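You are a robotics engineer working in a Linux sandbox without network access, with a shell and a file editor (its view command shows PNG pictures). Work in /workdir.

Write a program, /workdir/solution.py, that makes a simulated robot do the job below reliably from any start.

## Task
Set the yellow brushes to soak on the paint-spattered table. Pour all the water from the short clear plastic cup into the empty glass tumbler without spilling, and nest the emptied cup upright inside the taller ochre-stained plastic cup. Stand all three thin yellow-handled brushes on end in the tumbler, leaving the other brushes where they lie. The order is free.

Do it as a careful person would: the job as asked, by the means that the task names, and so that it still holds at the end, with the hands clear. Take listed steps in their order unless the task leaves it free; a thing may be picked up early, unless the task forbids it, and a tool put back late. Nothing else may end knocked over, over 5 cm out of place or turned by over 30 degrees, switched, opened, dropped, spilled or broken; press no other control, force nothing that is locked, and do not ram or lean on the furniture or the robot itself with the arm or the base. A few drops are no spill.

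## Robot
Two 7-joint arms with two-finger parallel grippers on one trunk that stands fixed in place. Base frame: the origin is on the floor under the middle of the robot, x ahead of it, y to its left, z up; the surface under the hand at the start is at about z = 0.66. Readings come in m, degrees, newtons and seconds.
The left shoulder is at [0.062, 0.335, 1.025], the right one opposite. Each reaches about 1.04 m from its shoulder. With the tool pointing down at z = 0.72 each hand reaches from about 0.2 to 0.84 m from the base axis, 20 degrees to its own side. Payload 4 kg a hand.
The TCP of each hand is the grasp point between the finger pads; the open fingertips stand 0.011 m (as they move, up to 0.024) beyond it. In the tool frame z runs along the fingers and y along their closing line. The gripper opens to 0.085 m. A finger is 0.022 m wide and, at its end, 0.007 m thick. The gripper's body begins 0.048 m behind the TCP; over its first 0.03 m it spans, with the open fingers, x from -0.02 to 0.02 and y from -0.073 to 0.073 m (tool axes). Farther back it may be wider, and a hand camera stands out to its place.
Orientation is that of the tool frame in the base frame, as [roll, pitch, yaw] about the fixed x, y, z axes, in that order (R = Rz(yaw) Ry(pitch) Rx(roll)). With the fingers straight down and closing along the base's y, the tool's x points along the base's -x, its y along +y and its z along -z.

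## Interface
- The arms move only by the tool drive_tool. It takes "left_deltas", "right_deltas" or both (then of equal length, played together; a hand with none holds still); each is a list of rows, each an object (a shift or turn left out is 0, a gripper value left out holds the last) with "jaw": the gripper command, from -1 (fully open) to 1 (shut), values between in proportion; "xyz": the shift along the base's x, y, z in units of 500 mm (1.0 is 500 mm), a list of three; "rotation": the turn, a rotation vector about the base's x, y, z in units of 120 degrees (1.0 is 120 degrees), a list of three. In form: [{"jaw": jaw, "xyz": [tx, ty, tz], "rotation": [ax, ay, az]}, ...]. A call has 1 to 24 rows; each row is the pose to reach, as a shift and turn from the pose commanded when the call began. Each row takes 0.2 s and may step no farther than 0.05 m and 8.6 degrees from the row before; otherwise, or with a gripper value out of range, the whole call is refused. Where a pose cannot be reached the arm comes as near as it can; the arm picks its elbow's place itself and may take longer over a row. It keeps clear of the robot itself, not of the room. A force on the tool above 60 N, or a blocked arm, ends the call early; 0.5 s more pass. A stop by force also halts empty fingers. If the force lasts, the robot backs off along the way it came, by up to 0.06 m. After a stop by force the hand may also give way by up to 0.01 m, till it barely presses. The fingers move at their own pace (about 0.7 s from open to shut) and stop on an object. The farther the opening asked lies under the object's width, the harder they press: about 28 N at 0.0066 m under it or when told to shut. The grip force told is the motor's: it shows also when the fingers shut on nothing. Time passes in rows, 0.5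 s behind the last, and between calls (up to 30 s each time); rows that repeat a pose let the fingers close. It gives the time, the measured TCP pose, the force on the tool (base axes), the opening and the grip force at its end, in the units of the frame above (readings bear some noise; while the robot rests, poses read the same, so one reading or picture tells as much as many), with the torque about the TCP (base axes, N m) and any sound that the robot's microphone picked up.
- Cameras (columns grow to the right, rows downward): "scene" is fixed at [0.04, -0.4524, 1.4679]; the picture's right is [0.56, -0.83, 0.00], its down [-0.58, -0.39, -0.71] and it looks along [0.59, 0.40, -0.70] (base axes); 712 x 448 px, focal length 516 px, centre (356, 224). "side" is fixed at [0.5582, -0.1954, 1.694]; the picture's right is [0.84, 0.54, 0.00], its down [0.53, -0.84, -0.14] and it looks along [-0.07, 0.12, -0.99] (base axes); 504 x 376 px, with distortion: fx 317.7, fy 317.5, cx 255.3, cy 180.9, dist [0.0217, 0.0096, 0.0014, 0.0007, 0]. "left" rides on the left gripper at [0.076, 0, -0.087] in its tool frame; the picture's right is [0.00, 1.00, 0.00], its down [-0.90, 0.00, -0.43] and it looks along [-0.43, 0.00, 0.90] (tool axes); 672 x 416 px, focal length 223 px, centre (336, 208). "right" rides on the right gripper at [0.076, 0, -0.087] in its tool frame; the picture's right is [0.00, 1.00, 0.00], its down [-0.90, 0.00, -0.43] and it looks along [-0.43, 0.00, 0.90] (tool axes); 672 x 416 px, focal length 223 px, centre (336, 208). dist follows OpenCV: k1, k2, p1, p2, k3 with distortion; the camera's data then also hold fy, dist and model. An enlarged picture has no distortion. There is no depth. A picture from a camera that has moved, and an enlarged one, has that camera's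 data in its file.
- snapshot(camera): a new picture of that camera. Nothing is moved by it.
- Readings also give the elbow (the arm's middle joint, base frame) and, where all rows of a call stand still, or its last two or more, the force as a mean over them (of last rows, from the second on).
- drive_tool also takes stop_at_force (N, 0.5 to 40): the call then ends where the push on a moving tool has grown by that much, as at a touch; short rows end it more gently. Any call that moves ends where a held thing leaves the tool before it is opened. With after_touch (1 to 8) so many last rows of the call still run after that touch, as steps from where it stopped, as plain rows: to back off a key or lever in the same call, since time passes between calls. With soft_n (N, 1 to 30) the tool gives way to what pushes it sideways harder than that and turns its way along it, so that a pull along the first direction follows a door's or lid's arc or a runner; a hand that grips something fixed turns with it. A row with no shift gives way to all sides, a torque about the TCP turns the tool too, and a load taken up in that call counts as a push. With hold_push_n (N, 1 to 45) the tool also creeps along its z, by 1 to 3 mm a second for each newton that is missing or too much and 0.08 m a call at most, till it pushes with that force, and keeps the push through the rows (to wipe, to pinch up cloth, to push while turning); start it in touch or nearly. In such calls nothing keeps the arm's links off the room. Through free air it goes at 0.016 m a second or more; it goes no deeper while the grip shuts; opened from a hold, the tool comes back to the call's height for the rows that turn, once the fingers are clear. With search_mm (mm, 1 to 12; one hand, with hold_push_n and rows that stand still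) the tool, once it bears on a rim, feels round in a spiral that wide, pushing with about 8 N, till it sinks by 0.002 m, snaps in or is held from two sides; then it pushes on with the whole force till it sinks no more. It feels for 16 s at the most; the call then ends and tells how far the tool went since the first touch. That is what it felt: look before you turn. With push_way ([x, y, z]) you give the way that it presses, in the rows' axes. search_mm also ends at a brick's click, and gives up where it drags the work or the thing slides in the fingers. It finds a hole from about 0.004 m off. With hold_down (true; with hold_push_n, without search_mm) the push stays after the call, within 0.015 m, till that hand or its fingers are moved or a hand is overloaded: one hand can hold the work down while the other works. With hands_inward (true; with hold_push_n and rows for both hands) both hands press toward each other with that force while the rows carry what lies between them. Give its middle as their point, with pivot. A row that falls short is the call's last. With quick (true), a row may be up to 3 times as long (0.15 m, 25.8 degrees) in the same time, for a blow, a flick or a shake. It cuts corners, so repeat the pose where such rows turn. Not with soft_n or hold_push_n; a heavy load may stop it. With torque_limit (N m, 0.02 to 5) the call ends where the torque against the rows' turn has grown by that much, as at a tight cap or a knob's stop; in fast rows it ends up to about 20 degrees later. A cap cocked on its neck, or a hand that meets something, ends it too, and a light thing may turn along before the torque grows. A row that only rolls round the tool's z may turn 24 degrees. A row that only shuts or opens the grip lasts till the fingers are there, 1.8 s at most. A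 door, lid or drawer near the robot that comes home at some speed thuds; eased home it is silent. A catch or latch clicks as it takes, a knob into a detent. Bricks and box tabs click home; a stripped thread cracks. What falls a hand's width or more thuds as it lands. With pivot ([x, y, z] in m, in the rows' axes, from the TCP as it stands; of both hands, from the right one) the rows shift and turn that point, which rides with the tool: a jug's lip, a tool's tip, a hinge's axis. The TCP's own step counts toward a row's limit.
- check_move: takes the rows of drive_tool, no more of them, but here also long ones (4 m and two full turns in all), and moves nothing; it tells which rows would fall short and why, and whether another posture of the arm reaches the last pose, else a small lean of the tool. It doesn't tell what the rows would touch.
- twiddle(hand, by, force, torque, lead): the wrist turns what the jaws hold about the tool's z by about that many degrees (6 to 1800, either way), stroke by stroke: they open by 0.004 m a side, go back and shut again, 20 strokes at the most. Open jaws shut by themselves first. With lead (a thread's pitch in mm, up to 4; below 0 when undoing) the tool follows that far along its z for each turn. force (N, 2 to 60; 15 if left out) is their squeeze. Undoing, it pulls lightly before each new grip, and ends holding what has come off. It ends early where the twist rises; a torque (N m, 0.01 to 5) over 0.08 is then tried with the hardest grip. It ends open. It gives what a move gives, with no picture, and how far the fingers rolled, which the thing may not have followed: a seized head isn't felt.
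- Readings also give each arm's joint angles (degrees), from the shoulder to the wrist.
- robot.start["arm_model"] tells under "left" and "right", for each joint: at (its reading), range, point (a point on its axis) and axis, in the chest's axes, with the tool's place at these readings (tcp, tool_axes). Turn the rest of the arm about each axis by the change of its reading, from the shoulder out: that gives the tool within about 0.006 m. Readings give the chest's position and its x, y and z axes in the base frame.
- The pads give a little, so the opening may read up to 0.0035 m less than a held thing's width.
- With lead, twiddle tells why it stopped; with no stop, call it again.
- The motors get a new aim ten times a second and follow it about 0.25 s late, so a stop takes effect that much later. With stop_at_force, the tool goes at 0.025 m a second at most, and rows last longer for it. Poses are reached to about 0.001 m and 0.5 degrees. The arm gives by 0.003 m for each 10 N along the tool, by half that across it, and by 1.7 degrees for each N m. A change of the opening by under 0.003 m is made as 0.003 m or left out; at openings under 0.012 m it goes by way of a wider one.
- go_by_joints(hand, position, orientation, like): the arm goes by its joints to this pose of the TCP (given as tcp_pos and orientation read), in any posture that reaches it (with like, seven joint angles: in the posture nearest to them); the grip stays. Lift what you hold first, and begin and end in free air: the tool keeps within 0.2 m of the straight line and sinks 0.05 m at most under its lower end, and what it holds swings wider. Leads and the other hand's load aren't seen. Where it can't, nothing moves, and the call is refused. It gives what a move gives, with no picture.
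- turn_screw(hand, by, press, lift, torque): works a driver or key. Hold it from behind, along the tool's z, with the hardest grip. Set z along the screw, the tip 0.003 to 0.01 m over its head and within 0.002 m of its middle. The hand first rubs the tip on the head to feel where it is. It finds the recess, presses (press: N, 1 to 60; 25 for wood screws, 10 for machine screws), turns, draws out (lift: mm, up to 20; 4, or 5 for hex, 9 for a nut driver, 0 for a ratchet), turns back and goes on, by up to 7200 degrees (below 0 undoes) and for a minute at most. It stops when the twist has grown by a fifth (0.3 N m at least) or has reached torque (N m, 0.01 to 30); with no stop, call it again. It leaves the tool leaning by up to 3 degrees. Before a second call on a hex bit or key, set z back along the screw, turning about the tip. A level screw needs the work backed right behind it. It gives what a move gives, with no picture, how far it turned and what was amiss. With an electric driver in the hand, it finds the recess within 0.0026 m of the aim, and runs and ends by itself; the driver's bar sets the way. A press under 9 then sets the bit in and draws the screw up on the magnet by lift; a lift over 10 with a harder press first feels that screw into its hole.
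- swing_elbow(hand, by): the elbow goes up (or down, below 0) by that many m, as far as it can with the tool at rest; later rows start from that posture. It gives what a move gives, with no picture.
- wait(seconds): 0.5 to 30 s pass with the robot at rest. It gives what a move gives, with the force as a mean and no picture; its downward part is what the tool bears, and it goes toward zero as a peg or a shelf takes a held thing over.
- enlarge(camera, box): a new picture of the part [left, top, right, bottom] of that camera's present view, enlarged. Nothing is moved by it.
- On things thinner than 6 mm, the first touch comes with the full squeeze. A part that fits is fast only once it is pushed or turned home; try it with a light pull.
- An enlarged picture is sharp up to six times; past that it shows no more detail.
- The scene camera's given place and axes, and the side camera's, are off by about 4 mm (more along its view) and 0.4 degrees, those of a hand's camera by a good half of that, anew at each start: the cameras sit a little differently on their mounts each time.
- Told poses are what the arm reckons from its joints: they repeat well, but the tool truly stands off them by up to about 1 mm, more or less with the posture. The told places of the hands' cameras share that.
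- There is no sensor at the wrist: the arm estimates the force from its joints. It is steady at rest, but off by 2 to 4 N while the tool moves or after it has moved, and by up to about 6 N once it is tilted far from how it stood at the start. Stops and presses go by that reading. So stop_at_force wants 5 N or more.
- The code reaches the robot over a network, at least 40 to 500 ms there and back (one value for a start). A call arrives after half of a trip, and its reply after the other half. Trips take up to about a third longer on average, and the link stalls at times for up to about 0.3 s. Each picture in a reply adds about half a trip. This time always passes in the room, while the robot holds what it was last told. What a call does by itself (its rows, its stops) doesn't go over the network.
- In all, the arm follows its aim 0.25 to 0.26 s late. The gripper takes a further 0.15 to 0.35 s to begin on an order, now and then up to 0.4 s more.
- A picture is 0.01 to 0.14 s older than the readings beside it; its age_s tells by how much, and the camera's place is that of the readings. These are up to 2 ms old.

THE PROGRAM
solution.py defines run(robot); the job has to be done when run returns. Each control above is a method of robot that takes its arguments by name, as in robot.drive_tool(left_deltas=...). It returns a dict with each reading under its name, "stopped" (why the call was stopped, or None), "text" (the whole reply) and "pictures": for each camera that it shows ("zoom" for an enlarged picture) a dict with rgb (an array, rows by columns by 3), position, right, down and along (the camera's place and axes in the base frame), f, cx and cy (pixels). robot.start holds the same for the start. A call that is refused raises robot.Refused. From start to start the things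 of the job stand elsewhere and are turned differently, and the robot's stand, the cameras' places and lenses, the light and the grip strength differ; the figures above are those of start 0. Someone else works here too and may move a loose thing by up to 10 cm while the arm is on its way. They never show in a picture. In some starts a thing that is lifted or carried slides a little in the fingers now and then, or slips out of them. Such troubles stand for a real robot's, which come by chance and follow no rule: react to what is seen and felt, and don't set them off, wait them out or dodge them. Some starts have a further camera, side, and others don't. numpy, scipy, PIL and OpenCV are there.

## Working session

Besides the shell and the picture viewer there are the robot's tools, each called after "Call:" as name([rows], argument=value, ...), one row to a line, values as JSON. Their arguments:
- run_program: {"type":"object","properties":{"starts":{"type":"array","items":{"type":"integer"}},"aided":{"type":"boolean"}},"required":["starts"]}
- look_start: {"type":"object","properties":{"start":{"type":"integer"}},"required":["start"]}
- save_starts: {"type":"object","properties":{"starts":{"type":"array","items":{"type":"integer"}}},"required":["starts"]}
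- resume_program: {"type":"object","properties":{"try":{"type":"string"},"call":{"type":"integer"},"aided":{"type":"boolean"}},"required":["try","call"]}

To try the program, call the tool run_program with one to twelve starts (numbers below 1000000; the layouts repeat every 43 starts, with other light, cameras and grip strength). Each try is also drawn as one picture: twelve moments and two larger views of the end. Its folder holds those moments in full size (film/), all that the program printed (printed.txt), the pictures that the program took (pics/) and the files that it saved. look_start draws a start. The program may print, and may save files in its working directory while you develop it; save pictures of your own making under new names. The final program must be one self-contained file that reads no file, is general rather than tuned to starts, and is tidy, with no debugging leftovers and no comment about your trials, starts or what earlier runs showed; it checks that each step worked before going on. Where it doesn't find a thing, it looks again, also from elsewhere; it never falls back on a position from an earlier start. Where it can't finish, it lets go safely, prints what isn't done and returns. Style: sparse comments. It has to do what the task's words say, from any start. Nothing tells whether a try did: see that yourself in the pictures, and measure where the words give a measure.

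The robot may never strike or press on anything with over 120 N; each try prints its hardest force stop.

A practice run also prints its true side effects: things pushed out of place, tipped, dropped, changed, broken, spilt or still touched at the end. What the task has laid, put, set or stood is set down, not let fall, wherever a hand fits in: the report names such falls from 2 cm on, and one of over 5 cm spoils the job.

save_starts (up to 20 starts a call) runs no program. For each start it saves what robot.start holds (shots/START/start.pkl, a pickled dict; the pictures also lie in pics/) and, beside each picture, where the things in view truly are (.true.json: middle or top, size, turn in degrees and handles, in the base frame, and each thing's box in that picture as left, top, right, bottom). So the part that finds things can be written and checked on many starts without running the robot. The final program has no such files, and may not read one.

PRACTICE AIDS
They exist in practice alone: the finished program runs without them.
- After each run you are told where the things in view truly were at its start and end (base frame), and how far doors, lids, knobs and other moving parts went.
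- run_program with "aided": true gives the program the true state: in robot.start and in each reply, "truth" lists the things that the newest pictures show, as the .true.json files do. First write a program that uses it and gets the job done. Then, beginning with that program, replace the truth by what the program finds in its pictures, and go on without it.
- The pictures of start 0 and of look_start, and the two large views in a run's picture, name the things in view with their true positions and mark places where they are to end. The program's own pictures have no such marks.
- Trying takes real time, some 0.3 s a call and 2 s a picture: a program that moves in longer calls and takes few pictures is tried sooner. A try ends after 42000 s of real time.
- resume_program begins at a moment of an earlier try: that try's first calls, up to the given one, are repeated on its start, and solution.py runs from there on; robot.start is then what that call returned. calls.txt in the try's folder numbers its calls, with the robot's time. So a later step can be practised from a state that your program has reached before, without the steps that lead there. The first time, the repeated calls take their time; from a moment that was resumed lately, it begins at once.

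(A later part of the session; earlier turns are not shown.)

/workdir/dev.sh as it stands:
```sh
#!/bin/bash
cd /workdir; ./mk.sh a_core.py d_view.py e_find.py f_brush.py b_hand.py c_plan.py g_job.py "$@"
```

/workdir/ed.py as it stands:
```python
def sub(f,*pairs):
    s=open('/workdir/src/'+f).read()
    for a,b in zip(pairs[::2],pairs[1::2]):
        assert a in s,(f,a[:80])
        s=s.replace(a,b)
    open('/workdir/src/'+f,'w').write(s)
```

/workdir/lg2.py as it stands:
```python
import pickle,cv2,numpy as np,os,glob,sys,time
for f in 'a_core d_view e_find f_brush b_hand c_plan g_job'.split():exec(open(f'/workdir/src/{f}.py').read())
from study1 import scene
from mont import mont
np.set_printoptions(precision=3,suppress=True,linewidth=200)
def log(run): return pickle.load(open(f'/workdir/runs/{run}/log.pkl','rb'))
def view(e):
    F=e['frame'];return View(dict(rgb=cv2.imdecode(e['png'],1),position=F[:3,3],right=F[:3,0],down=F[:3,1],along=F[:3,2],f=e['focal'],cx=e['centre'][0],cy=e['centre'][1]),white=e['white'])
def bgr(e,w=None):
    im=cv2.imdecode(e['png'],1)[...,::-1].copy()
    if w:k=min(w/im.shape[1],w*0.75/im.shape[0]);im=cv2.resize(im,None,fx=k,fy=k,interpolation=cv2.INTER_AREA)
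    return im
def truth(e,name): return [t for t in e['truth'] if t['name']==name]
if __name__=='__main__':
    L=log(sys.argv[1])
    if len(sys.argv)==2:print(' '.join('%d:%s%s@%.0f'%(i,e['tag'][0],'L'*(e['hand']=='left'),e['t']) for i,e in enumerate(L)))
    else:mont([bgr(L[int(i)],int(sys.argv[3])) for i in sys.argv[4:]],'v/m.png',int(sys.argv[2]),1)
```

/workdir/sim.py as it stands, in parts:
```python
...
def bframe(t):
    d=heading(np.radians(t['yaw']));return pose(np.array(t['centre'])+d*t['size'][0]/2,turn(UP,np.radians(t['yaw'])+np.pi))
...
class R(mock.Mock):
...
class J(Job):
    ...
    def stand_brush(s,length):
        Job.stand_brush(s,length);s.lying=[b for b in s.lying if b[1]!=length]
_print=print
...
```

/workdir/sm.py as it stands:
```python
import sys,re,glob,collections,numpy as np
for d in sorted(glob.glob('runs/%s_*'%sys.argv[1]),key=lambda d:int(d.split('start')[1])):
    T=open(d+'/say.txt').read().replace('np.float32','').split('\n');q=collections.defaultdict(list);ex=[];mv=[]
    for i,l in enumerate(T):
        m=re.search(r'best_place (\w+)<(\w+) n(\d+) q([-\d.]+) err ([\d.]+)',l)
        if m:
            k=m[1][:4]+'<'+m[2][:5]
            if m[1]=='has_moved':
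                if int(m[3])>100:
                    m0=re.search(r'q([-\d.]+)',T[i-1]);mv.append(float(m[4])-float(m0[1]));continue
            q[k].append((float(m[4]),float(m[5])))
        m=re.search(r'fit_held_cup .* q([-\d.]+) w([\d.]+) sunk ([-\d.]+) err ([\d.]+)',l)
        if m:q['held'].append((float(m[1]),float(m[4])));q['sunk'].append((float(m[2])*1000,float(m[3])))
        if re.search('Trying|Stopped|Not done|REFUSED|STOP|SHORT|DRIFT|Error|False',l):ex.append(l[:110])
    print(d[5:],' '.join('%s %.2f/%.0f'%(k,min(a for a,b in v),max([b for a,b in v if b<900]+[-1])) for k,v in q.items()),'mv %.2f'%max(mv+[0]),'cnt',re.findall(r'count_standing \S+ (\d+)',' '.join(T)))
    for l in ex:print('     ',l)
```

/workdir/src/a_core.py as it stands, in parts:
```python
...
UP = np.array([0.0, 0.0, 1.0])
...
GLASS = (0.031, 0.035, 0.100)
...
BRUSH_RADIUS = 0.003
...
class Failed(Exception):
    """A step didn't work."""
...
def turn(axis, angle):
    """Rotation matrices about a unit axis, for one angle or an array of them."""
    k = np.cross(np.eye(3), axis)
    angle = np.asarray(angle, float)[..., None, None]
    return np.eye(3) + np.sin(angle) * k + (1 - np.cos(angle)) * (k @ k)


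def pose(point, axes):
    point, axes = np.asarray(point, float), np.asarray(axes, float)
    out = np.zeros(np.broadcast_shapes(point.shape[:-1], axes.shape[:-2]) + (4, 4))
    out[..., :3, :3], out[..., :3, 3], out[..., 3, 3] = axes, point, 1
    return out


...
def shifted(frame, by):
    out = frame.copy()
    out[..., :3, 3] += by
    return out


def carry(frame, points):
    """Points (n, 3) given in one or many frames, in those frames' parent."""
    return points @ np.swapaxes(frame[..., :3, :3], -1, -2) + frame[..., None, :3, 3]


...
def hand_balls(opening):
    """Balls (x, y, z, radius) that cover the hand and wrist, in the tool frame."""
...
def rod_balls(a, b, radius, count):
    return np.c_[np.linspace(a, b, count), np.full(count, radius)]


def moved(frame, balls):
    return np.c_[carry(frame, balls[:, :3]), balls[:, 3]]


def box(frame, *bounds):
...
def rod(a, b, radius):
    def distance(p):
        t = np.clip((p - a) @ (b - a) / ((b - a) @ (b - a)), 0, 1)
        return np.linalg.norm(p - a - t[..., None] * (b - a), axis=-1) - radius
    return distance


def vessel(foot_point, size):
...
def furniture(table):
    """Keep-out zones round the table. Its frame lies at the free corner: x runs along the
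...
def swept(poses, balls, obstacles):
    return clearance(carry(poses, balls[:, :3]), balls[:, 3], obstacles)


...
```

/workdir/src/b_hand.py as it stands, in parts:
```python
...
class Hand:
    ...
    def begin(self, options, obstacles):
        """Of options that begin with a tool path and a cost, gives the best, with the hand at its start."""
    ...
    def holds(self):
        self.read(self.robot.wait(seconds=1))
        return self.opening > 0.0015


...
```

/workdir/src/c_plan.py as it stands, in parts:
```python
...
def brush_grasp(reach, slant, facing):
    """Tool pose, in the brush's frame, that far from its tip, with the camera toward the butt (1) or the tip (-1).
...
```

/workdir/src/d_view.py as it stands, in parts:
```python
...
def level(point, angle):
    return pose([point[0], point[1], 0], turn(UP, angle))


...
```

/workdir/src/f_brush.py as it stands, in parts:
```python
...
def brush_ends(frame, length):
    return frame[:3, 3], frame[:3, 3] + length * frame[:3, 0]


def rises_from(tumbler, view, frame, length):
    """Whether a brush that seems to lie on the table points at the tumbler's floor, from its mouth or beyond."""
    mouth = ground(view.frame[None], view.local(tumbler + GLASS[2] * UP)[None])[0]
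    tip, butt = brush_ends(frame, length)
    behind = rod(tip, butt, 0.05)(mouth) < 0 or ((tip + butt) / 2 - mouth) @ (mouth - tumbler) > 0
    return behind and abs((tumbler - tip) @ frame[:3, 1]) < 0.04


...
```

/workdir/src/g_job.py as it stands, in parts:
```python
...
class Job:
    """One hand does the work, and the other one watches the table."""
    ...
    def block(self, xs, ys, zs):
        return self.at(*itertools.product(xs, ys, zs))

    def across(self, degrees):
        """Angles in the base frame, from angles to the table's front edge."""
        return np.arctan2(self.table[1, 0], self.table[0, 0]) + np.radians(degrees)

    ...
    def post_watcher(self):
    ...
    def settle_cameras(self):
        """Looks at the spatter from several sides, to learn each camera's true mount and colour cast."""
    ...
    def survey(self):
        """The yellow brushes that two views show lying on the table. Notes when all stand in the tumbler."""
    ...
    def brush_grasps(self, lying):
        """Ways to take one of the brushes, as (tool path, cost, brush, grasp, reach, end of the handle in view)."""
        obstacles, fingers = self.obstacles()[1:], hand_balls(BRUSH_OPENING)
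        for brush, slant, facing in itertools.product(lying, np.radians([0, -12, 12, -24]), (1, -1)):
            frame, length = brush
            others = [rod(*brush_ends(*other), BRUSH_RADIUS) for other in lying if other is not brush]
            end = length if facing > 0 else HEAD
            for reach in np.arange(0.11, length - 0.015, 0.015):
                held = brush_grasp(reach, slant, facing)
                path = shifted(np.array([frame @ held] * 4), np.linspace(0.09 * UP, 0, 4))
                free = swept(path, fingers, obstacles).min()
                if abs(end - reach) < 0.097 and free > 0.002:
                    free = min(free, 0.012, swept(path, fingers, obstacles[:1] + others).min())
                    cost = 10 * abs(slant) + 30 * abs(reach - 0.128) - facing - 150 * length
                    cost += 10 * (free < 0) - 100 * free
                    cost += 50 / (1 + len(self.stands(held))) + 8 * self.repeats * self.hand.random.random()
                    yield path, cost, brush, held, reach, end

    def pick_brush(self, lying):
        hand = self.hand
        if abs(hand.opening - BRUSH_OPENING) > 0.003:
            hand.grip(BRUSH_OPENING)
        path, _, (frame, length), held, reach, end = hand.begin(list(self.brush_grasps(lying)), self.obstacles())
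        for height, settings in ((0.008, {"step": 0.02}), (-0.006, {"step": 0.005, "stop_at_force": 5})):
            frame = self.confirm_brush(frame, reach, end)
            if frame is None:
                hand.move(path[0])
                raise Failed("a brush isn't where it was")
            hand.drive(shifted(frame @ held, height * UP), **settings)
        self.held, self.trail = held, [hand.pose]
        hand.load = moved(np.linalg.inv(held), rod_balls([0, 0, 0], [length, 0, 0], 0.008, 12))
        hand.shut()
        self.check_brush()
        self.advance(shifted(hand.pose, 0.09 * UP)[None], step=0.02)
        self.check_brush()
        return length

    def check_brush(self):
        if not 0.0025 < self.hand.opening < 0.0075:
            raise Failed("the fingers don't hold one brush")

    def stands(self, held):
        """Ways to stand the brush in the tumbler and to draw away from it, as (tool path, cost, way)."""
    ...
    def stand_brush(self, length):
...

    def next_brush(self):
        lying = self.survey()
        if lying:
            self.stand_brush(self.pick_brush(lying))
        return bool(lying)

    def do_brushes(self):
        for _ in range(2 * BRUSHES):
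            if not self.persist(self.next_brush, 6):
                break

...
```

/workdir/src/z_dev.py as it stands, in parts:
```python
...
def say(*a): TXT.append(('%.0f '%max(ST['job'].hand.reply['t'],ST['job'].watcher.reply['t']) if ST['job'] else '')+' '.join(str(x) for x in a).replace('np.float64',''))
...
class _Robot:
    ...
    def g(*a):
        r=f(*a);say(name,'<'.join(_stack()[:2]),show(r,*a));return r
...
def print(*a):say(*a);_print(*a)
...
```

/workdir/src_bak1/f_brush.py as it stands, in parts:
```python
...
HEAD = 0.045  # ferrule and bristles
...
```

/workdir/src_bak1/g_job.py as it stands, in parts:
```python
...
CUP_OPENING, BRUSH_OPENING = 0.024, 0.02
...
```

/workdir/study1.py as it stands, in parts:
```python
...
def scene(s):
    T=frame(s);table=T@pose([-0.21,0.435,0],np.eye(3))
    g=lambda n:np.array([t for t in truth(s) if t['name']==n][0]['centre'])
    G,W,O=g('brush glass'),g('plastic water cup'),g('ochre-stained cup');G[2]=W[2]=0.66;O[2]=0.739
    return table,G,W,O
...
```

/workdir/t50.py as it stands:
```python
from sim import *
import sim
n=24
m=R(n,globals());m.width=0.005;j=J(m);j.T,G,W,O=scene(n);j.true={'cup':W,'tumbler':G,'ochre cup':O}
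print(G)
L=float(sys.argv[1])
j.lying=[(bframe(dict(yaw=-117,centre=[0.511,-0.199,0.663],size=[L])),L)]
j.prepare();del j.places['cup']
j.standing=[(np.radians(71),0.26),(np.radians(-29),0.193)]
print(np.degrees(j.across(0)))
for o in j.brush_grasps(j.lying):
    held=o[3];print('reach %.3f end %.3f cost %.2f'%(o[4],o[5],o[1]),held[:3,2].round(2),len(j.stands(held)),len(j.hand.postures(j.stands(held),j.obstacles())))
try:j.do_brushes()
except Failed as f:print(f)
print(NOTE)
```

```bash
cd /workdir && cat > t51.py <<'E'
from sim import *
import collections
def scene_trial(n,rng,verbose=False):
    m=R(n,globals());m.width=0.005;j=J(m);j.T,G,W,O=scene(n);j.true={'cup':W,'tumbler':G,'ochre cup':O}
    j.table=j.T;j.places={'tumbler':G,'ochre cup':O}
    return m,j,G
def random_brush(j,G,rng):
    L=rng.choice([0.168,0.193,0.26])
    obs=furniture(j.T)[1:]+[vessel(G,GLASS)]
    while 1:
        c=np.array([rng.uniform(0.03,0.42),rng.uniform(-0.29,-0.03),0.663])
        F=j.T@pose(c,turn(UP,rng.uniform(0,2*np.pi)))@level((-L/2,0),0)
        if swept(F,rod_balls([0,0,0],[L,0,0],0.003,30),obs)>0.004:return F,L,c
if __name__=='__main__':
  rng=np.random.default_rng(0);cnt=collections.Counter()
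  for n in range(0,33,2):
    m,j,G=scene_trial(n,rng);j.post_watcher()
    for k in range(12):
        F,L,c=random_brush(j,G,rng)
        j.standing=[(j.across(a),l) for a,l in zip(rng.choice([-50,-10,25,-80],2,replace=False),(0.26,0.193))][:{0.26:0,0.193:1,0.168:2}[L]]
        opts=list(j.brush_grasps([(F,L)]))
        good=[o for o in opts if len(j.stands(o[3]))]
        r='good' if good else 'any' if opts else 'none'
        cnt[r]+=1
        if r!='good':print(n,r,L,c[:2],'dist %.3f'%np.linalg.norm((j.T@np.r_[c,1])[:2]-G[:2]),flush=True)
  print(cnt)
E
time python t51.py
```

```text
4 none 0.193 [ 0.277 -0.161] dist 0.049
4 none 0.193 [ 0.338 -0.266] dist 0.112
6 none 0.193 [ 0.398 -0.238] dist 0.110
8 any 0.193 [ 0.256 -0.24 ] dist 0.119
8 none 0.168 [ 0.399 -0.248] dist 0.147
10 none 0.193 [ 0.301 -0.239] dist 0.088
12 none 0.193 [ 0.266 -0.156] dist 0.060
14 none 0.168 [ 0.377 -0.221] dist 0.073
Still running in the background as job /tmp/bash_jobs.1000/8646b78cfc83 (pid 9977).
```

```bash
cd /workdir && kill -- -$(cat /tmp/bash_jobs.1000/8646b78cfc83/pid) 2>/dev/null; python - <<'E'
from ed import sub
sub('g_job.py',
'''        obstacles, fingers = self.obstacles()[1:], hand_balls(BRUSH_OPENING)
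        for brush, slant, facing in itertools.product(lying, np.radians([0, -12, 12, -24]), (1, -1)):
            frame, length = brush
            others = [rod(*brush_ends(*other), BRUSH_RADIUS) for other in lying if other is not brush]
            end = length if facing > 0 else HEAD
            for reach in np.arange(0.11, length - 0.015, 0.015):
''',
'''        obstacles, fingers = self.obstacles()[1:], hand_balls(BRUSH_OPENING)
        for brush, slant, facing in itertools.product(lying, np.radians(range(-36, 37, 12)), (1, -1)):
            frame, length = brush
            others = neighbours(brush, lying)
            end = length if facing > 0 else HEAD
            for reach in np.arange(0.065, length - 0.015, 0.015):
''',
'''                    cost += 10 * (free < 0) - 100 * free
                    cost += 50 / (1 + len(self.stands(held))) + 8 * self.repeats * self.hand.random.random()
                    yield path, cost, brush, held, reach, end

    def pick_brush(self, lying):
''',
'''                    cost += 10 * (free < 0) - 100 * free + 8 * self.repeats * self.hand.random.random()
                    yield path, cost, brush, held, reach, end

    def fit_to_stand(self, grasps):
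        """Those of the grasps that keep the hand clear of the tumbler once the brush is on end."""
        for path, cost, brush, held, reach, end in grasps:
            ways = len(self.stands(held)) if reach > 0.1 and -0.3 < held[0, 2] < 0.5 else 0
            if ways:
                yield path, cost + 50 / (1 + ways), brush, held, reach, end

    def pick_brush(self, lying):
''',
'''        path, _, (frame, length), held, reach, end = hand.begin(list(self.brush_grasps(lying)), self.obstacles())
''',
'''        grasps = list(self.brush_grasps(lying))
        path, _, brush, held, reach, end = hand.begin(list(self.fit_to_stand(grasps)) or grasps, self.obstacles())
        frame, length = brush
''',
'''        self.check_brush()
        return length
''',
'''        self.check_brush()
        return brush
''',
'''    def next_brush(self):
        lying = self.survey()
        if lying:
            self.stand_brush(self.pick_brush(lying))
        return bool(lying)
''',
'''    def carry_aside(self, brush, lying):
        """Takes the held brush over a spot where it can be laid down and grasped better."""
        frame, length = brush
        obstacles, fingers = self.obstacles()[1:] + neighbours(brush, lying), hand_balls(BRUSH_OPENING)
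        middles = self.block(np.linspace(0.09, 0.24, 6), np.linspace(-0.22, -0.06, 9), [frame[2, 3]])
        axes = turn(UP, np.radians(range(-60, 61, 20))) @ frame[:3, :3]
        frames = pose(middles[:, None], axes).reshape(-1, 4, 4) @ level((-length / 2, 0), 0)
        balls = rod_balls([0, 0, 0], [length, 0, 0], BRUSH_RADIUS, 20)
        frames = frames[(box(self.table, 0.01, 0.36, -0.26, -0.02, 0, 1)(carry(frames, balls[:, :3])) < 0).all(1)]
        balls = np.vstack([balls, moved(self.held, fingers), moved(brush_grasp(0.125, 0, 1), fingers)])
        options = [(shifted(np.array([tool] * 4), np.linspace(0.09 * UP, 0, 4)), -200 * min(free, 0.03))
                   for tool, free in zip(frames @ self.held, swept(frames, balls, obstacles)) if free > 0.005]
        self.trail = list(self.hand.begin(options, self.obstacles())[0][::-1])

    def next_brush(self):
        lying = self.survey()
        if lying:
            brush = self.pick_brush(lying)
            try:
                self.stand_brush(brush[1])
            except Failed:
                if self.hand.holds():
                    self.carry_aside(brush, lying)
                raise
        return bool(lying)
''')
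sub('f_brush.py',
'''def rises_from(''',
'''def neighbours(brush, lying):
    return [rod(*brush_ends(*other), BRUSH_RADIUS) for other in lying if other is not brush]


def rises_from(''')
E
python - <<'E'
import sys;sys.path.insert(0,'/workdir')
from lg2 import *
for s in (-36,-24,-12,0,12,24):print(s,brush_grasp(0.12,np.radians(s),1)[0,2],brush_grasp(0.12,np.radians(s),-1)[0,2])
E
cat mock.py
```

```text
-36 0.5877852522924731 0.5877852522924731
-24 0.4067366430758002 0.4067366430758002
-12 0.20791169081775934 0.20791169081775934
0 0.0 0.0
12 -0.20791169081775934 -0.20791169081775934
24 -0.4067366430758002 -0.4067366430758002
import numpy as np,copy
from scipy.spatial.transform import Rotation
from geo import load,truth
class Refused(Exception):pass
class Mock:
    Refused=Refused
    def __init__(s,n,ns):
        s.ns=ns;s.start=load(n);s.start['truth']=truth(n);s.st={k:v for k,v in s.start.items() if k!='pictures'}
        s.arm={h:ns['Arm'](s.start,h) for h in('left','right')};s.q={h:s.arm[h].zero.copy() for h in s.arm};s.log=[];s.calls=0
    def rep(s):
        s.calls+=1
        for h in s.arm:
            T=s.arm[h].forward(s.q[h])[0]
            s.st[h+'_tcp_pos']=T[:3,3].tolist();s.st[h+'_orientation']=Rotation.from_matrix(T[:3,:3]).as_euler('xyz',degrees=True).tolist();s.st[h+'_joint angles']=np.degrees(s.q[h]).tolist()
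        d=dict(s.st);d['pictures']=dict(s.start['pictures'],zoom=s.start['pictures']['right']);return d
    def drive_tool(s,left_deltas=None,right_deltas=None,**k):
        for h,rows in(('left',left_deltas),('right',right_deltas)):
            if not rows:continue
            assert len(rows)<=24
            T=s.arm[h].forward(s.q[h])[0];last=T
            for r in rows:
                G=s.ns['pose'](T[:3,3]+0.5*np.array(r['xyz']),Rotation.from_rotvec(np.radians(120*np.array(r['rotation']))).as_matrix()@T[:3,:3])
                a,b=s.ns['gap'](last,G);assert np.linalg.norm(a)<=0.05 and np.degrees(np.linalg.norm(b))<=8.6,(a,b);last=G
                s.q[h]=s.arm[h].solve(s.q[h],G,3);s.st['t']+=0.2;s.log.append((h,s.q[h]))
                if s.arm[h].slack(s.q[h])<0.03: print('LIMIT',h,np.degrees(s.q[h]).round())
                if 'jaw' in r:s.st[h+'_grip_width']=0.0425*(1-r['jaw'])
        return s.rep()
    def go_by_joints(s,hand,position,orientation,like):
        s.q[hand]=np.radians(like);s.st['t']+=1.5;s.log.append((hand,s.q[hand]));return s.rep()
    def snapshot(s,camera):r=s.rep();return {k:r[k] for k in('pictures','truth')}
    def enlarge(s,camera,box):return s.snapshot(camera)
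    def check_move(s,**k):return {'text':''}
    def wait(s,seconds):return s.rep()
if __name__=='__main__':
    import sys,runpy,time
    ns=runpy.run_path('solution.py')
    for n in sys.argv[1:]:
        t=time.time();m=Mock(int(n),ns);ns['run'](m);print('start',n,'cpu %.1f'%(time.time()-t),'calls',m.calls,'t %.0f'%m.st['t'])
```

```bash
cd /workdir && python - <<'E'
from ed import sub
sub('g_job.py',"if reach > 0.1 and -0.3 < held[0, 2] < 0.5 else 0","if reach > 0.1 and abs(held[0, 2]) < 0.5 else 0")
E
cat > t52.py <<'E'
from t51 import *
class K(J):
    def carry_aside(s,brush,lying):
        Job.carry_aside(s,brush,lying);F=s.trail[0]@np.linalg.inv(s.held);s.lying=[(F,brush[1])]
        NOTE.append('aside %s'%(np.linalg.inv(s.table)@F@[brush[1]/2,0,0,1])[:3])
rng=np.random.default_rng(int(sys.argv[1]));cnt=collections.Counter()
for n in eval(sys.argv[2]):
    m,j,G=scene_trial(n,rng);j.__class__=K;j.post_watcher();j.settle_cameras()
    for k in range(int(sys.argv[3])):
        F,L,c=random_brush(j,G,rng)
        if n==24 and k==0:L=0.168;F=bframe(dict(yaw=-117,centre=[0.511,-0.199,0.663],size=[L]))
        elif c[0]>0.3:continue
        j.standing=[(j.across(a),l) for a,l in zip(rng.choice([-50,-10,25,-80],2,replace=False),(0.26,0.193))][:{0.26:0,0.193:1,0.168:2}[L]]
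        t=time.process_time()
        opts=list(j.brush_grasps([(F,L)]))
        good=next(j.fit_to_stand(opts),None)
        r='good' if good else 'any' if opts else 'none'
        if r=='any':
            NOTE.clear();j.lying=[(F,L)];j.soaking=False
            try:j.do_brushes()
            except Failed as f:NOTE.append('STOPPED')
            r+=' ok' if j.soaking else ' bad'
        cnt[r]+=1
        if r!='good':print(n,r,L,c[:2],'dist %.3f'%np.linalg.norm((j.T@np.r_[c,1])[:2]-G[:2]),' '.join(NOTE)[:200] if 'any' in r else '','%.0fs'%(time.process_time()-t),flush=True)
print(cnt)
E
export OMP_NUM_THREADS=1 OPENBLAS_NUM_THREADS=1; (timeout 550 python t52.py 1 '[24,0,3,6,9,12]' 40 > o1.txt 2>&1 &) ; timeout 550 python t52.py 2 '[32,15,18,21,27,30]' 40 > o2.txt 2>&1; sleep 5; cat o1.txt o2.txt
```

```text
24 none 0.193 [ 0.288 -0.226] dist 0.080  0s
24 none 0.168 [ 0.285 -0.178] dist 0.046  0s
24 any ok 0.193 [ 0.249 -0.189] dist 0.083 ph3 FAIL stand_brush n0 ce130 aside [ 0.12  -0.12   0.663] Trying again: no way for the arm ph36 sh89 9s
0 none 0.168 [ 0.212 -0.266] dist 0.158  0s
3 any ok 0.26 [ 0.242 -0.194] dist 0.060 ph14 FAIL stand_brush n0 ce44 aside [ 0.15  -0.18   0.663] Trying again: no way for the arm ph25 sh171 10s
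3 none 0.193 [ 0.285 -0.289] dist 0.123  0s
6 any ok 0.26 [ 0.28  -0.144] dist 0.047 ph3 FAIL stand_brush n0 ce33 aside [ 0.15  -0.14   0.663] Trying again: no way for the arm ph36 sh179 11s
6 any ok 0.193 [ 0.275 -0.199] dist 0.068 ph1 FAIL stand_brush n0 ce127 aside [ 0.15  -0.16   0.663] Trying again: no way for the arm ph36 sh92 8s
6 any ok 0.168 [ 0.247 -0.18 ] dist 0.082 ph5 FAIL stand_brush n0 ce157 aside [ 0.18  -0.12   0.663] Trying again: no way for the arm ph28 sh42 6s
9 none 0.168 [ 0.281 -0.143] dist 0.041  0s
12 none 0.193 [ 0.208 -0.288] dist 0.178  0s
12 none 0.168 [ 0.287 -0.276] dist 0.127  0s
12 none 0.26 [ 0.293 -0.248] dist 0.099  0s
12 any ok 0.168 [ 0.296 -0.199] dist 0.053 ph5 FAIL stand_brush n0 ce171 aside [ 0.18  -0.1    0.663] Trying again: no way for the arm ph28 sh40 9s
12 any ok 0.193 [ 0.291 -0.246] dist 0.098 ph6 FAIL stand_brush n0 ce164 aside [ 0.18  -0.14   0.663] Trying again: no way for the arm ph31 sh86 9s
Counter({'good': 208, 'none': 8, 'any ok': 7})
32 any ok 0.193 [ 0.271 -0.158] dist 0.064 ph11 FAIL stand_brush n0 ce145 aside [ 0.18  -0.14   0.663] Trying again: no way for the arm ph28 sh101 11s
32 any ok 0.193 [ 0.273 -0.162] dist 0.065 ph1 FAIL stand_brush n0 ce124 aside [ 0.15  -0.12   0.663] Trying again: no way for the arm ph38 sh89 12s
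32 any ok 0.193 [ 0.282 -0.233] dist 0.126 ph16 FAIL stand_brush n0 ce152 aside [ 0.15  -0.18   0.663] Trying again: no way for the arm ph31 sh89 11s
32 any ok 0.193 [ 0.286 -0.234] dist 0.126 ph4 FAIL stand_brush n0 ce125 aside [ 0.15  -0.12   0.663] Trying again: no way for the arm ph38 sh78 15s
15 any ok 0.168 [ 0.242 -0.114] dist 0.065 ph10 FAIL stand_brush n0 ce118 aside [ 0.12  -0.14   0.663] Trying again: no way for the arm ph28 sh65 6s
15 none 0.168 [ 0.281 -0.283] dist 0.158  0s
15 any ok 0.168 [ 0.232 -0.131] dist 0.074 ph15 FAIL stand_brush n0 ce135 aside [ 0.15  -0.14   0.663] Trying again: no way for the arm ph28 sh57 6s
15 any ok 0.26 [ 0.293 -0.218] dist 0.091 ph8 FAIL stand_brush n0 ce78 aside [ 0.18  -0.1    0.663] Trying again: no way for the arm ph21 sh177 10s
18 any ok 0.26 [ 0.284 -0.228] dist 0.097 ph5 FAIL stand_brush n0 ce64 aside [ 0.18  -0.14   0.663] Trying again: no way for the arm ph22 sh180 9s
21 any ok 0.193 [ 0.25  -0.147] dist 0.076 ph13 FAIL stand_brush n0 ce135 aside [ 0.18  -0.12   0.663] Trying again: no way for the arm ph32 sh79 12s
21 any bad 0.168 [ 0.264 -0.239] dist 0.104 FAIL pick_brush n2 Trying again: no way for the arm FAIL pick_brush n2 Trying again: no way for the arm FAIL pick_brush n2 Trying again: no way for the arm FAIL pick_brush n2 Trying again: no way for  2s
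27 any ok 0.168 [ 0.294 -0.262] dist 0.112 ph5 FAIL stand_brush n0 ce151 aside [ 0.18  -0.14   0.663] Trying again: no way for the arm ph21 sh54 6s
30 any ok 0.193 [ 0.29  -0.256] dist 0.148 ph13 FAIL stand_brush n0 ce128 aside [ 0.18  -0.18   0.663] Trying again: no way for the arm ph27 sh102 7s
Counter({'good': 206, 'any ok': 11, 'none': 1, 'any bad': 1})
```

```bash
cd /workdir && python t50.py 0.168 2>&1 | tail -8; cat src/z_test2.py; cat > src/z_test4.py <<'E'


_fit=Job.fit_to_stand
ST['fake']=0
def fit(self,grasps):
    ST['fake']+=1
    pick={1:lambda g:g[3][0,2]>0.55 and g[4]<0.1,3:lambda g:g[3][0,2]<-0.55,5:lambda g:g[4]<0.07}.get(ST['fake'])
    ST['block']=False
    if pick:
        out=[g for g in grasps if pick(g)];say('FAKE',len(out));ST['block']=True
        return out
    return _fit(self,grasps)
Job.fit_to_stand=fit
_sb=Job.stand_brush
def sb(self,length):
    if ST['block']:raise Failed('FAKE no way')
    return _sb(self,length)
sb.__name__='stand_brush';Job.stand_brush=sb
E
./dev.sh z_dev.py z_test4.py
```

```text
reach 0.080 end 0.168 cost -23.07 [ 0.21  0.   -0.98] 0 0
reach 0.095 end 0.168 cost -23.44 [ 0.21  0.   -0.98] 0 0
reach 0.065 end 0.045 cost -21.42 [ 0.21  0.   -0.98] 0 0
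reach 0.080 end 0.045 cost -21.87 [ 0.21  0.   -0.98] 0 0
reach 0.095 end 0.045 cost -21.44 [ 0.21  0.   -0.98] 0 0
reach 0.065 end 0.045 cost -23.51 [ 0.  0. -1.] 0 0
no way for the arm
['ph21', 'FAIL stand_brush n0', 'ce186', 'Trying again: no way for the arm', 'ph21', 'FAIL stand_brush n0', 'ce186', 'Trying again: no way for the arm', 'ph21', 'FAIL stand_brush n0', 'ce186', 'Trying again: no way for the arm', 'ph21', 'FAIL stand_brush n0', 'ce186', 'Trying again: no way for the arm', 'ph21', 'FAIL stand_brush n0', 'ce182', 'Trying again: no way for the arm', 'ph21', 'FAIL stand_brush n0', 'ce186']

CNT={'pour':0,'nest':0,'s':0}
_cc=Job.check_cup
def check_cup(self):
    who=sys._getframe(1).f_code.co_name
    _cc(self)
    if who in CNT:
        CNT[who]+=1
        if (who,CNT[who]) in(('pour',4),('nest',3)):raise Failed('FAKE in '+who)
Job.check_cup=check_cup
_sb=Job.stand_brush
def stand_brush(self,length):
    CNT['s']+=1
    if CNT['s']!=2:return _sb(self,length)
    self.hand.begin(self.stands(self.held),self.obstacles())
    def bad():
        del self.retrace;raise Failed('FAKE barred')
    self.retrace=bad;raise Failed('FAKE')
Job.stand_brush=stand_brush
```

Call:
run_program(starts=[86,97,111], aided=true)

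```text
start 86: the program ran to its end; ended at 437 s after 314 calls; force stops 0; side effects: none; picture: runs/037_start86/film.png
truly, at the start (base frame, m): plastic water cup middle [0.658, -0.163, 0.699], turned -135.0 degrees; brush glass middle [0.594, -0.071, 0.71], turned -135.0 degrees; ochre-stained cup middle [0.711, -0.35, 0.796], turned -135.0 degrees; fine brush middle [0.439, -0.105, 0.663], turned -136.0 degrees; fine brush middle [0.453, -0.196, 0.663], turned 23.0 degrees; fine brush middle [0.533, -0.237, 0.663], turned 26.0 degrees; waterfall panel middle [0.571, -0.522, 1.274], turned -135.0 degrees; pale lily slat middle [0.672, 0.261, 0.981], turned -45.0 degrees; grape slat middle [0.734, 0.198, 0.98], turned -45.0 degrees; square-headed lily slat middle [0.612, 0.321, 0.982], turned -45.0 degrees; oval painted panel middle [0.834, -0.258, 1.15], turned -135.0 degrees; coppered lily slat middle [0.554, 0.378, 0.979], turned -45.0 degrees; dark green pot lid middle [0.547, -0.437, 0.736], turned -137.0 degrees; red ochre pot lid middle [0.589, -0.395, 0.736], turned -134.0 degrees; fine brush middle [0.627, -0.382, 0.742], turned 50.0 degrees; round painted panel middle [0.47, -0.634, 0.82], turned -135.0 degrees
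truly, at the end (base frame, m): plastic water cup middle [0.711, -0.35, 0.8], turned -166.0 degrees; brush glass middle [0.594, -0.071, 0.71], turned -135.0 degrees; ochre-stained cup middle [0.711, -0.35, 0.796], turned -136.0 degrees; fine brush middle [0.621, -0.038, 0.782], turned -125.0 degrees; fine brush middle [0.617, -0.083, 0.755], turned 176.0 degrees; fine brush middle [0.598, -0.089, 0.744], turned 130.0 degrees; square-headed lily slat middle [0.612, 0.321, 0.982], turned -45.0 degrees; coppered lily slat middle [0.554, 0.378, 0.979], turned -45.0 degrees; pale lily slat middle [0.672, 0.261, 0.981], turned -45.0 degrees; grape slat middle [0.734, 0.198, 0.98], turned -45.0 degrees; water lily slat middle [0.498, 0.434, 0.979], turned -45.0 degrees; fine brush middle [0.745, -0.216, 0.849], turned 32.0 degrees; picture card middle [0.782, -0.191, 0.845], turned -135.0 degrees; oval painted panel middle [0.834, -0.258, 1.15], turned -135.0 degrees; laurel slat middle [0.443, 0.488, 0.976], turned -45.0 degrees; paint rag middle [0.593, 0.051, 0.678], its own corners [[0.524, 0.099, 0.658], [0.601, -0.016, 0.662], [0.651, 0.0, 0.664], [0.582, 0.116, 0.661]], 35% lying open
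Trying again: no way for the arm
Trying again: FAKE no way
Trying again: FAKE no way
Done: pouring the water
Done: nesting the cup
Done: standing the brushes

start 97: the program ran to its end; ended at 594 s after 396 calls; force stops 0; side effects: none; picture: runs/037_start97/film.png
truly, at the start (base frame, m): plastic water cup middle [0.596, -0.196, 0.699], turned -144.0 degrees; brush glass middle [0.559, -0.106, 0.71], turned -135.0 degrees; ochre-stained cup middle [0.675, -0.385, 0.796], turned -135.0 degrees; fine brush middle [0.343, -0.175, 0.663], turned -129.0 degrees; fine brush middle [0.407, -0.209, 0.663], turned -135.0 degrees; fine brush middle [0.448, -0.231, 0.663], turned -122.0 degrees; waterfall panel middle [0.536, -0.558, 1.274], turned -135.0 degrees; pale lily slat middle [0.636, 0.225, 0.981], turned -45.0 degrees; square-headed lily slat middle [0.576, 0.285, 0.982], turned -45.0 degrees; grape slat middle [0.699, 0.163, 0.98], turned -45.0 degrees; dark green pot lid middle [0.512, -0.473, 0.736], turned -137.0 degrees; red ochre pot lid middle [0.554, -0.43, 0.736], turned -134.0 degrees; fine brush middle [0.591, -0.418, 0.742], turned 50.0 degrees; burnt umber pot lid middle [0.554, -0.515, 0.736], turned -134.0 degrees; oval painted panel middle [0.798, -0.294, 1.15], turned -135.0 degrees; fine brush middle [0.601, -0.47, 0.742], turned 51.0 degrees
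truly, at the end (base frame, m): plastic water cup middle [0.673, -0.388, 0.8], turned 171.0 degrees; brush glass middle [0.559, -0.106, 0.71], turned -135.0 degrees; ochre-stained cup middle [0.673, -0.388, 0.796], turned -129.0 degrees; fine brush middle [0.592, -0.081, 0.782], turned -138.0 degrees; fine brush middle [0.578, -0.122, 0.754], turned 160.0 degrees; fine brush middle [0.562, -0.122, 0.745], turned 123.0 degrees; grape slat middle [0.699, 0.163, 0.98], turned -45.0 degrees; square-headed lily slat middle [0.576, 0.285, 0.982], turned -45.0 degrees; fine brush middle [0.709, -0.252, 0.849], turned 32.0 degrees; pale lily slat middle [0.636, 0.225, 0.981], turned -45.0 degrees; oval painted panel middle [0.798, -0.294, 1.15], turned -135.0 degrees; picture card middle [0.747, -0.226, 0.845], turned -135.0 degrees; coppered lily slat middle [0.518, 0.343, 0.979], turned -45.0 degrees; water lily slat middle [0.462, 0.398, 0.979], turned -45.0 degrees; wicker basket middle [0.745, -0.234, 0.792], turned -133.0 degrees; fine brush middle [0.801, -0.271, 0.849], turned 44.0 degrees
Trying again: FAKE no way
Trying again: FAKE no way
Trying again: stopped in row 5 (right hand): the held thing left the tool; the commanded pose is now the measured one
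Trying again: FAKE no way
Trying again: a brush isn't where it was
Done: pouring the water
Done: nesting the cup
Done: standing the brushes

start 111: the program ran to its end; ended at 487 s after 348 calls; force stops 0; side effects: none; picture: runs/037_start111/film.png
truly, at the start (base frame, m): plastic water cup middle [0.622, -0.127, 0.699], turned -135.0 degrees; brush glass middle [0.559, -0.035, 0.71], turned -135.0 degrees; ochre-stained cup middle [0.675, -0.315, 0.796], turned -135.0 degrees; fine brush middle [0.368, -0.085, 0.663], turned -135.0 degrees; fine brush middle [0.407, -0.138, 0.663], turned -135.0 degrees; fine brush middle [0.453, -0.184, 0.663], turned -135.0 degrees; waterfall panel middle [0.536, -0.487, 1.274], turned -135.0 degrees; dark green pot lid middle [0.512, -0.402, 0.736], turned -137.0 degrees; red ochre pot lid middle [0.554, -0.36, 0.736], turned -134.0 degrees; fine brush middle [0.591, -0.347, 0.742], turned 50.0 degrees; grape slat middle [0.699, 0.233, 0.98], turned -45.0 degrees; pale lily slat middle [0.636, 0.296, 0.981], turned -45.0 degrees; violet pot lid middle [0.596, -0.318, 0.736], turned -136.0 degrees; oval painted panel middle [0.798, -0.223, 1.15], turned -135.0 degrees; fine brush middle [0.709, -0.181, 0.849], turned 32.0 degrees; fine brush middle [0.601, -0.399, 0.742], turned 51.0 degrees
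truly, at the end (base frame, m): plastic water cup middle [0.676, -0.315, 0.807], turned -172.0 degrees; brush glass middle [0.559, -0.035, 0.71], turned -135.0 degrees; ochre-stained cup middle [0.675, -0.314, 0.796], turned -135.0 degrees; fine brush middle [0.589, -0.005, 0.782], turned -129.0 degrees; fine brush middle [0.572, -0.057, 0.754], turned 128.0 degrees; fine brush middle [0.567, -0.035, 0.748], turned 176.0 degrees; oval painted panel middle [0.798, -0.223, 1.15], turned -135.0 degrees; fine brush middle [0.709, -0.181, 0.849], turned 32.0 degrees; grape slat middle [0.699, 0.233, 0.98], turned -45.0 degrees; square-headed lily slat middle [0.576, 0.356, 0.982], turned -45.0 degrees; picture card middle [0.747, -0.155, 0.845], turned -135.0 degrees; coppered lily slat middle [0.518, 0.413, 0.979], turned -45.0 degrees; pale lily slat middle [0.636, 0.296, 0.981], turned -45.0 degrees; water lily slat middle [0.462, 0.469, 0.979], turned -45.0 degrees; fine brush middle [0.801, -0.2, 0.849], turned 44.0 degrees; wicker basket middle [0.745, -0.163, 0.792], turned -133.0 degrees
Trying again: no way for the arm
Trying again: FAKE no way
Trying again: FAKE no way
Trying again: stopped (right hand): the held thing left the tool; the commanded pose is now the measured one
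Done: pouring the water
Done: nesting the cup
Done: standing the brushes
```

```bash
cd /workdir && python sm.py 037; grep -n "nest" runs/037_start97/say.txt | cut -c1-170; grep -n "carry_aside\|FAKE\|confirm" runs/037_start97/say.txt | cut -c1-150
```

```text
037_start86 loca<prepa 0.59/2 loca<pick_ 0.58/1 pick<empty 0.58/2 has_<pick_ 1.19/2 held 0.43/3 sunk 8.40/1 has_<bring 1.12/2 has_<nest 0.52/2 sees<empty 0.65/4 has_<surve 0.80/3 has_<stand 0.85/3 mv 0.00 cnt ['3']
      171 Trying again: no way for the arm
      279 Trying again: FAKE no way
      372 Trying again: FAKE no way
037_start97 loca<prepa 0.39/1 loca<pick_ 0.40/1 pick<empty 0.48/2 has_<pick_ 1.24/1 held 0.35/5 sunk 6.40/4 has_<bring 1.09/1 has_<nest 0.36/2 sees<empty 0.63/3 has_<surve 0.82/1 has_<stand 0.79/3 mv 0.00 cnt ['3']
      229 Trying again: FAKE no way
      346 Trying again: FAKE no way
      383 STOP drive_tool stopped in row 5 (right hand): the held thing left the tool; the commanded pose is now the
      390 Trying again: stopped in row 5 (right hand): the held thing left the tool; the commanded pose is now the m
      430 Trying again: FAKE no way
      464 confirm 0.191 0.110 False
      466 Trying again: a brush isn't where it was
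037_start111 loca<prepa 0.61/1 loca<pick_ 0.61/1 pick<empty 0.56/1 has_<pick_ 1.21/1 held 0.38/2 sunk 6.30/3 has_<bring 1.14/1 has_<nest 0.45/1 sees<empty 0.64/3 has_<surve 0.88/1 has_<stand 0.92/1 mv 0.00 cnt ['3']
      141 REFUSED go_by_joints it found no way there; nothing moved
      182 Trying again: no way for the arm
      283 Trying again: FAKE no way
      380 Trying again: FAKE no way
      419 STOP go_by_joints stopped (right hand): the held thing left the tool; the commanded pose is now the measur
      428 Trying again: stopped (right hand): the held thing left the tool; the commanded pose is now the measured o
13:74 best_place pick_cup<empty_and_nest n25 q0.58 err 1.9
16:77 best_place pick_cup<empty_and_nest n25 q0.48 err 2.4
33:139 fit_held_cup check_cup<nest q0.45 w0.0064 sunk 2.8 err 3.2
34:155 begin right ['nest'] 13 cost -1.91 (min -1.91) [68, 38, 44, 117, -128, -38, -150] 5.3s
35:155 fit_held_cup check_cup<nest q0.42 w0.0064 sunk 3.1 err 4.1
36:155 best_place has_moved<nest n25 q0.36 err 2.4
37:155 best_place has_moved<nest n12321 q0.36 err 2.4
38:159 fit_held_cup check_cup<nest q0.42 w0.0064 sunk 3.6 err 3.9
39:161 fit_held_cup check_cup<nest q0.41 w0.0064 sunk 3.3 err 4.6
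41:177 best_place sees_nested<empty_and_nest n6875 q0.63 err 3.4
126:594 Done: nesting the cup
46:182 FAKE 9
48:204 confirm 0.167 0.095 -0.1
49:207 confirm 0.167 0.095 0.0
50:220 begin right ['carry_aside'] 31 cost -3.43 (min -6.00) [-15, 42, -12, 138, 34, -30, 11] 0.6s
51:229 Trying again: FAKE no way
57:260 confirm 0.259 0.170 -0.6
58:263 confirm 0.259 0.170 0.6
66:298 FAKE 4
68:326 confirm 0.045 0.095 0.9
69:328 confirm 0.045 0.095 -0.2
70:337 begin right ['carry_aside'] 64 cost -6.00 (min -6.00) [44, 56, 29, 90, -9, 72, -149] 0.2s
71:346 Trying again: FAKE no way
77:377 confirm 0.192 0.125 -0.5
78:380 confirm 0.192 0.125 0.3
85:393 FAKE 14
87:410 confirm 0.045 0.065 0.4
88:412 confirm 0.045 0.065 0.3
89:421 begin right ['carry_aside'] 56 cost -6.00 (min -6.00) [29, 38, 33, 121, -40, 32, -107] 0.2s
90:430 Trying again: FAKE no way
96:461 confirm 0.191 0.110 -1.0
97:464 confirm 0.191 0.110 False
104:496 confirm 0.192 0.125 -0.2
105:498 confirm 0.192 0.125 0.4
114:552 confirm 0.167 0.125 -0.3
115:555 confirm 0.167 0.125 -0.5
```

```bash
cd /workdir && python - <<'E'
from ed import sub
sub('g_job.py','''        path, _, brush, held, reach, end = hand.begin(list(self.fit_to_stand(grasps)) or grasps, self.obstacles())
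''','''        try:
            path, _, brush, held, reach, end = hand.begin(list(self.fit_to_stand(grasps)), self.obstacles())
        except Failed:
            path, _, brush, held, reach, end = hand.begin(grasps, self.obstacles())
''')
E
ls runs | wc -l; cat runs/*/printed.txt | grep -a "Trying\|Stopped" | cut -c1-70 | sed 's/row [0-9]*/row N/' | sort | uniq -c | sort -rn | head -30; cat t41.py | head -20
```

```text
123
     31 Trying again: a brush isn't where it was
     15 Trying again: no way for the arm
     11 Trying again: stopped in row N (right hand): the held thing left the t
      7 Trying again: FAKE no way
      5 Trying again: FAKE in pour
      5 Trying again: FAKE in nest
      4 Trying again: stopped (right hand): the held thing left the tool; the 
      4 Stopped: row N steps farther than a row can; nothing moved
      4 Stopped: FAKE barred
      3 Trying again: the cup has slipped
      3 Stopped: no way for the arm
      2 Trying again: the cup or the tumbler isn't where it was
      2 Trying again: no way for the arm from here
      2 Trying again: FAKE
      1 Trying again: stopped in row N (right hand): the held thing left the 
      1 Trying again: stopped in row N (left hand): the held thing left the to
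      1 Trying again: no way to pour from here
      1 Stopped: stopped in row N (left hand): the held thing left the tool; 
      1 Stopped: a brush isn't where it was
from lg2 import *
for run in sys.argv[1:]:
    L=log(run);last=None;I=np.linalg.inv(L[-1]['table'])
    for i,e in enumerate(L):
        for t in truth(e,'plastic water cup')[:1]:
            c=carry(I,np.array([t['centre']]))[0]
            if c[2]<0.705 and (last is None or np.abs(c-last).max()>0.0025):print(run,i,e['tag'][:3],'%.0f'%e['t'],c,t['yaw'],t.get('tilt'));last=c
```

```bash
cd /workdir && sed -i 's/Job.stand_brush(s,length);s.lying=\[b for b in s.lying if b\[1\]!=length\]/Job.stand_brush(s,length);s.lying=[b for b in s.lying if b[1]!=length]\n    def carry_aside(s,brush,lying):\n        Job.carry_aside(s,brush,lying);s.lying=[b for b in s.lying if b[1]!=brush[1]]+[(s.trail[0]@np.linalg.inv(s.held),brush[1])]/' sim.py && export OMP_NUM_THREADS=1 OPENBLAS_NUM_THREADS=1; (SEED=100 timeout 560 python sim.py tumbler 'range(0,33,3)' > o1.txt 2>&1 &) ; SEED=100 timeout 560 python sim.py cup 'range(1,33,3)' > o2.txt 2>&1; sleep 10; cut -c1-220 o1.txt o2.txt
```

```text
0 tumbler [ 0.39 -0.21] BAD 0 FAIL pick_cup n21 Trying again: no way for the arm FAIL pick_cup n21 Trying again: no way for the arm FAIL pick_cup n21 Trying again: no way for the arm FAIL pick_cup n21 Trying again: no wa
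3 tumbler [ 0.351 -0.186] OK 3 pp65 nt16 ph101 sh165 ph62 sh78 ph24 sh60 52s 
6 tumbler [ 0.352 -0.179] OK 3 pp149 nt16 ph87 sh167 ph48 sh86 ph17 sh62 45s 
9 tumbler [ 0.325 -0.059] OK 3 pp797 nt11 ph88 sh229 ph61 sh114 ph26 sh86 53s 
12 tumbler [ 0.341 -0.19 ] OK 3 pp88 nt16 ph94 sh153 ph55 sh80 ph17 sh56 50s 
15 tumbler [ 0.277 -0.092] OK 3 pp960 nt16 ph72 sh194 ph38 sh112 ph16 sh56 42s 
18 tumbler [ 0.309 -0.169] OK 3 pp128 nt11 ph94 sh172 ph55 sh72 ph27 sh36 51s 
21 tumbler [ 0.298 -0.114] OK 3 x pp740 nt15 ph70 sh151 ph49 sh86 ph28 x sh65 67s 
24 tumbler [ 0.391 -0.191] OK 3 pp45 nt16 ph103 sh163 ph65 sh81 ph27 sh44 48s 
1 cup [ 0.244 -0.219] OK 3 pp765 nt16 ph86 sh171 ph56 sh69 ph28 sh55 52s 
4 cup [ 0.365 -0.257] OK 3 pp31 nt11 ph96 sh179 ph58 sh92 ph20 sh65 48s 
7 cup [ 0.364 -0.273] OK 3 pp181 nt16 ph100 sh193 ph66 sh86 ph28 sh67 53s 
10 cup [ 0.216 -0.233] OK 3 pp929 nt16 ph104 sh179 ph66 sh80 ph28 sh62 59s 
13 cup [ 0.338 -0.256] OK 3 pp121 nt11 ph87 sh170 ph48 sh80 ph22 sh47 44s 
16 cup [ 0.268 -0.262] OK 3 pp391 nt16 ph102 sh179 ph65 sh92 ph27 sh65 50s 
19 cup [ 0.393 -0.229] OK 3 pp23 nt16 ph95 sh175 ph57 sh89 ph20 sh56 48s 
22 cup [ 0.372 -0.199] OK 3 pp156 nt16 ph93 sh177 ph56 sh69 ph16 sh50 49s 
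25 cup [ 0.226 -0.224] OK 3 pp748 nt16 ph86 sh179 ph48 sh92 ph20 sh65 48s 
28 cup [ 0.324 -0.208] OK 3 pp421 nt16 ph59 sh113 ph31 sh79 ph11 sh58 46s 
31 cup [ 0.233 -0.285] OK 3 pp670 nt16 ph103 sh179 ph64 sh76 ph28 sh54 55s 
```

```bash
cd /workdir && ./dev.sh z_dev.py && grep -c FAKE solution.py
```

```text
0
```

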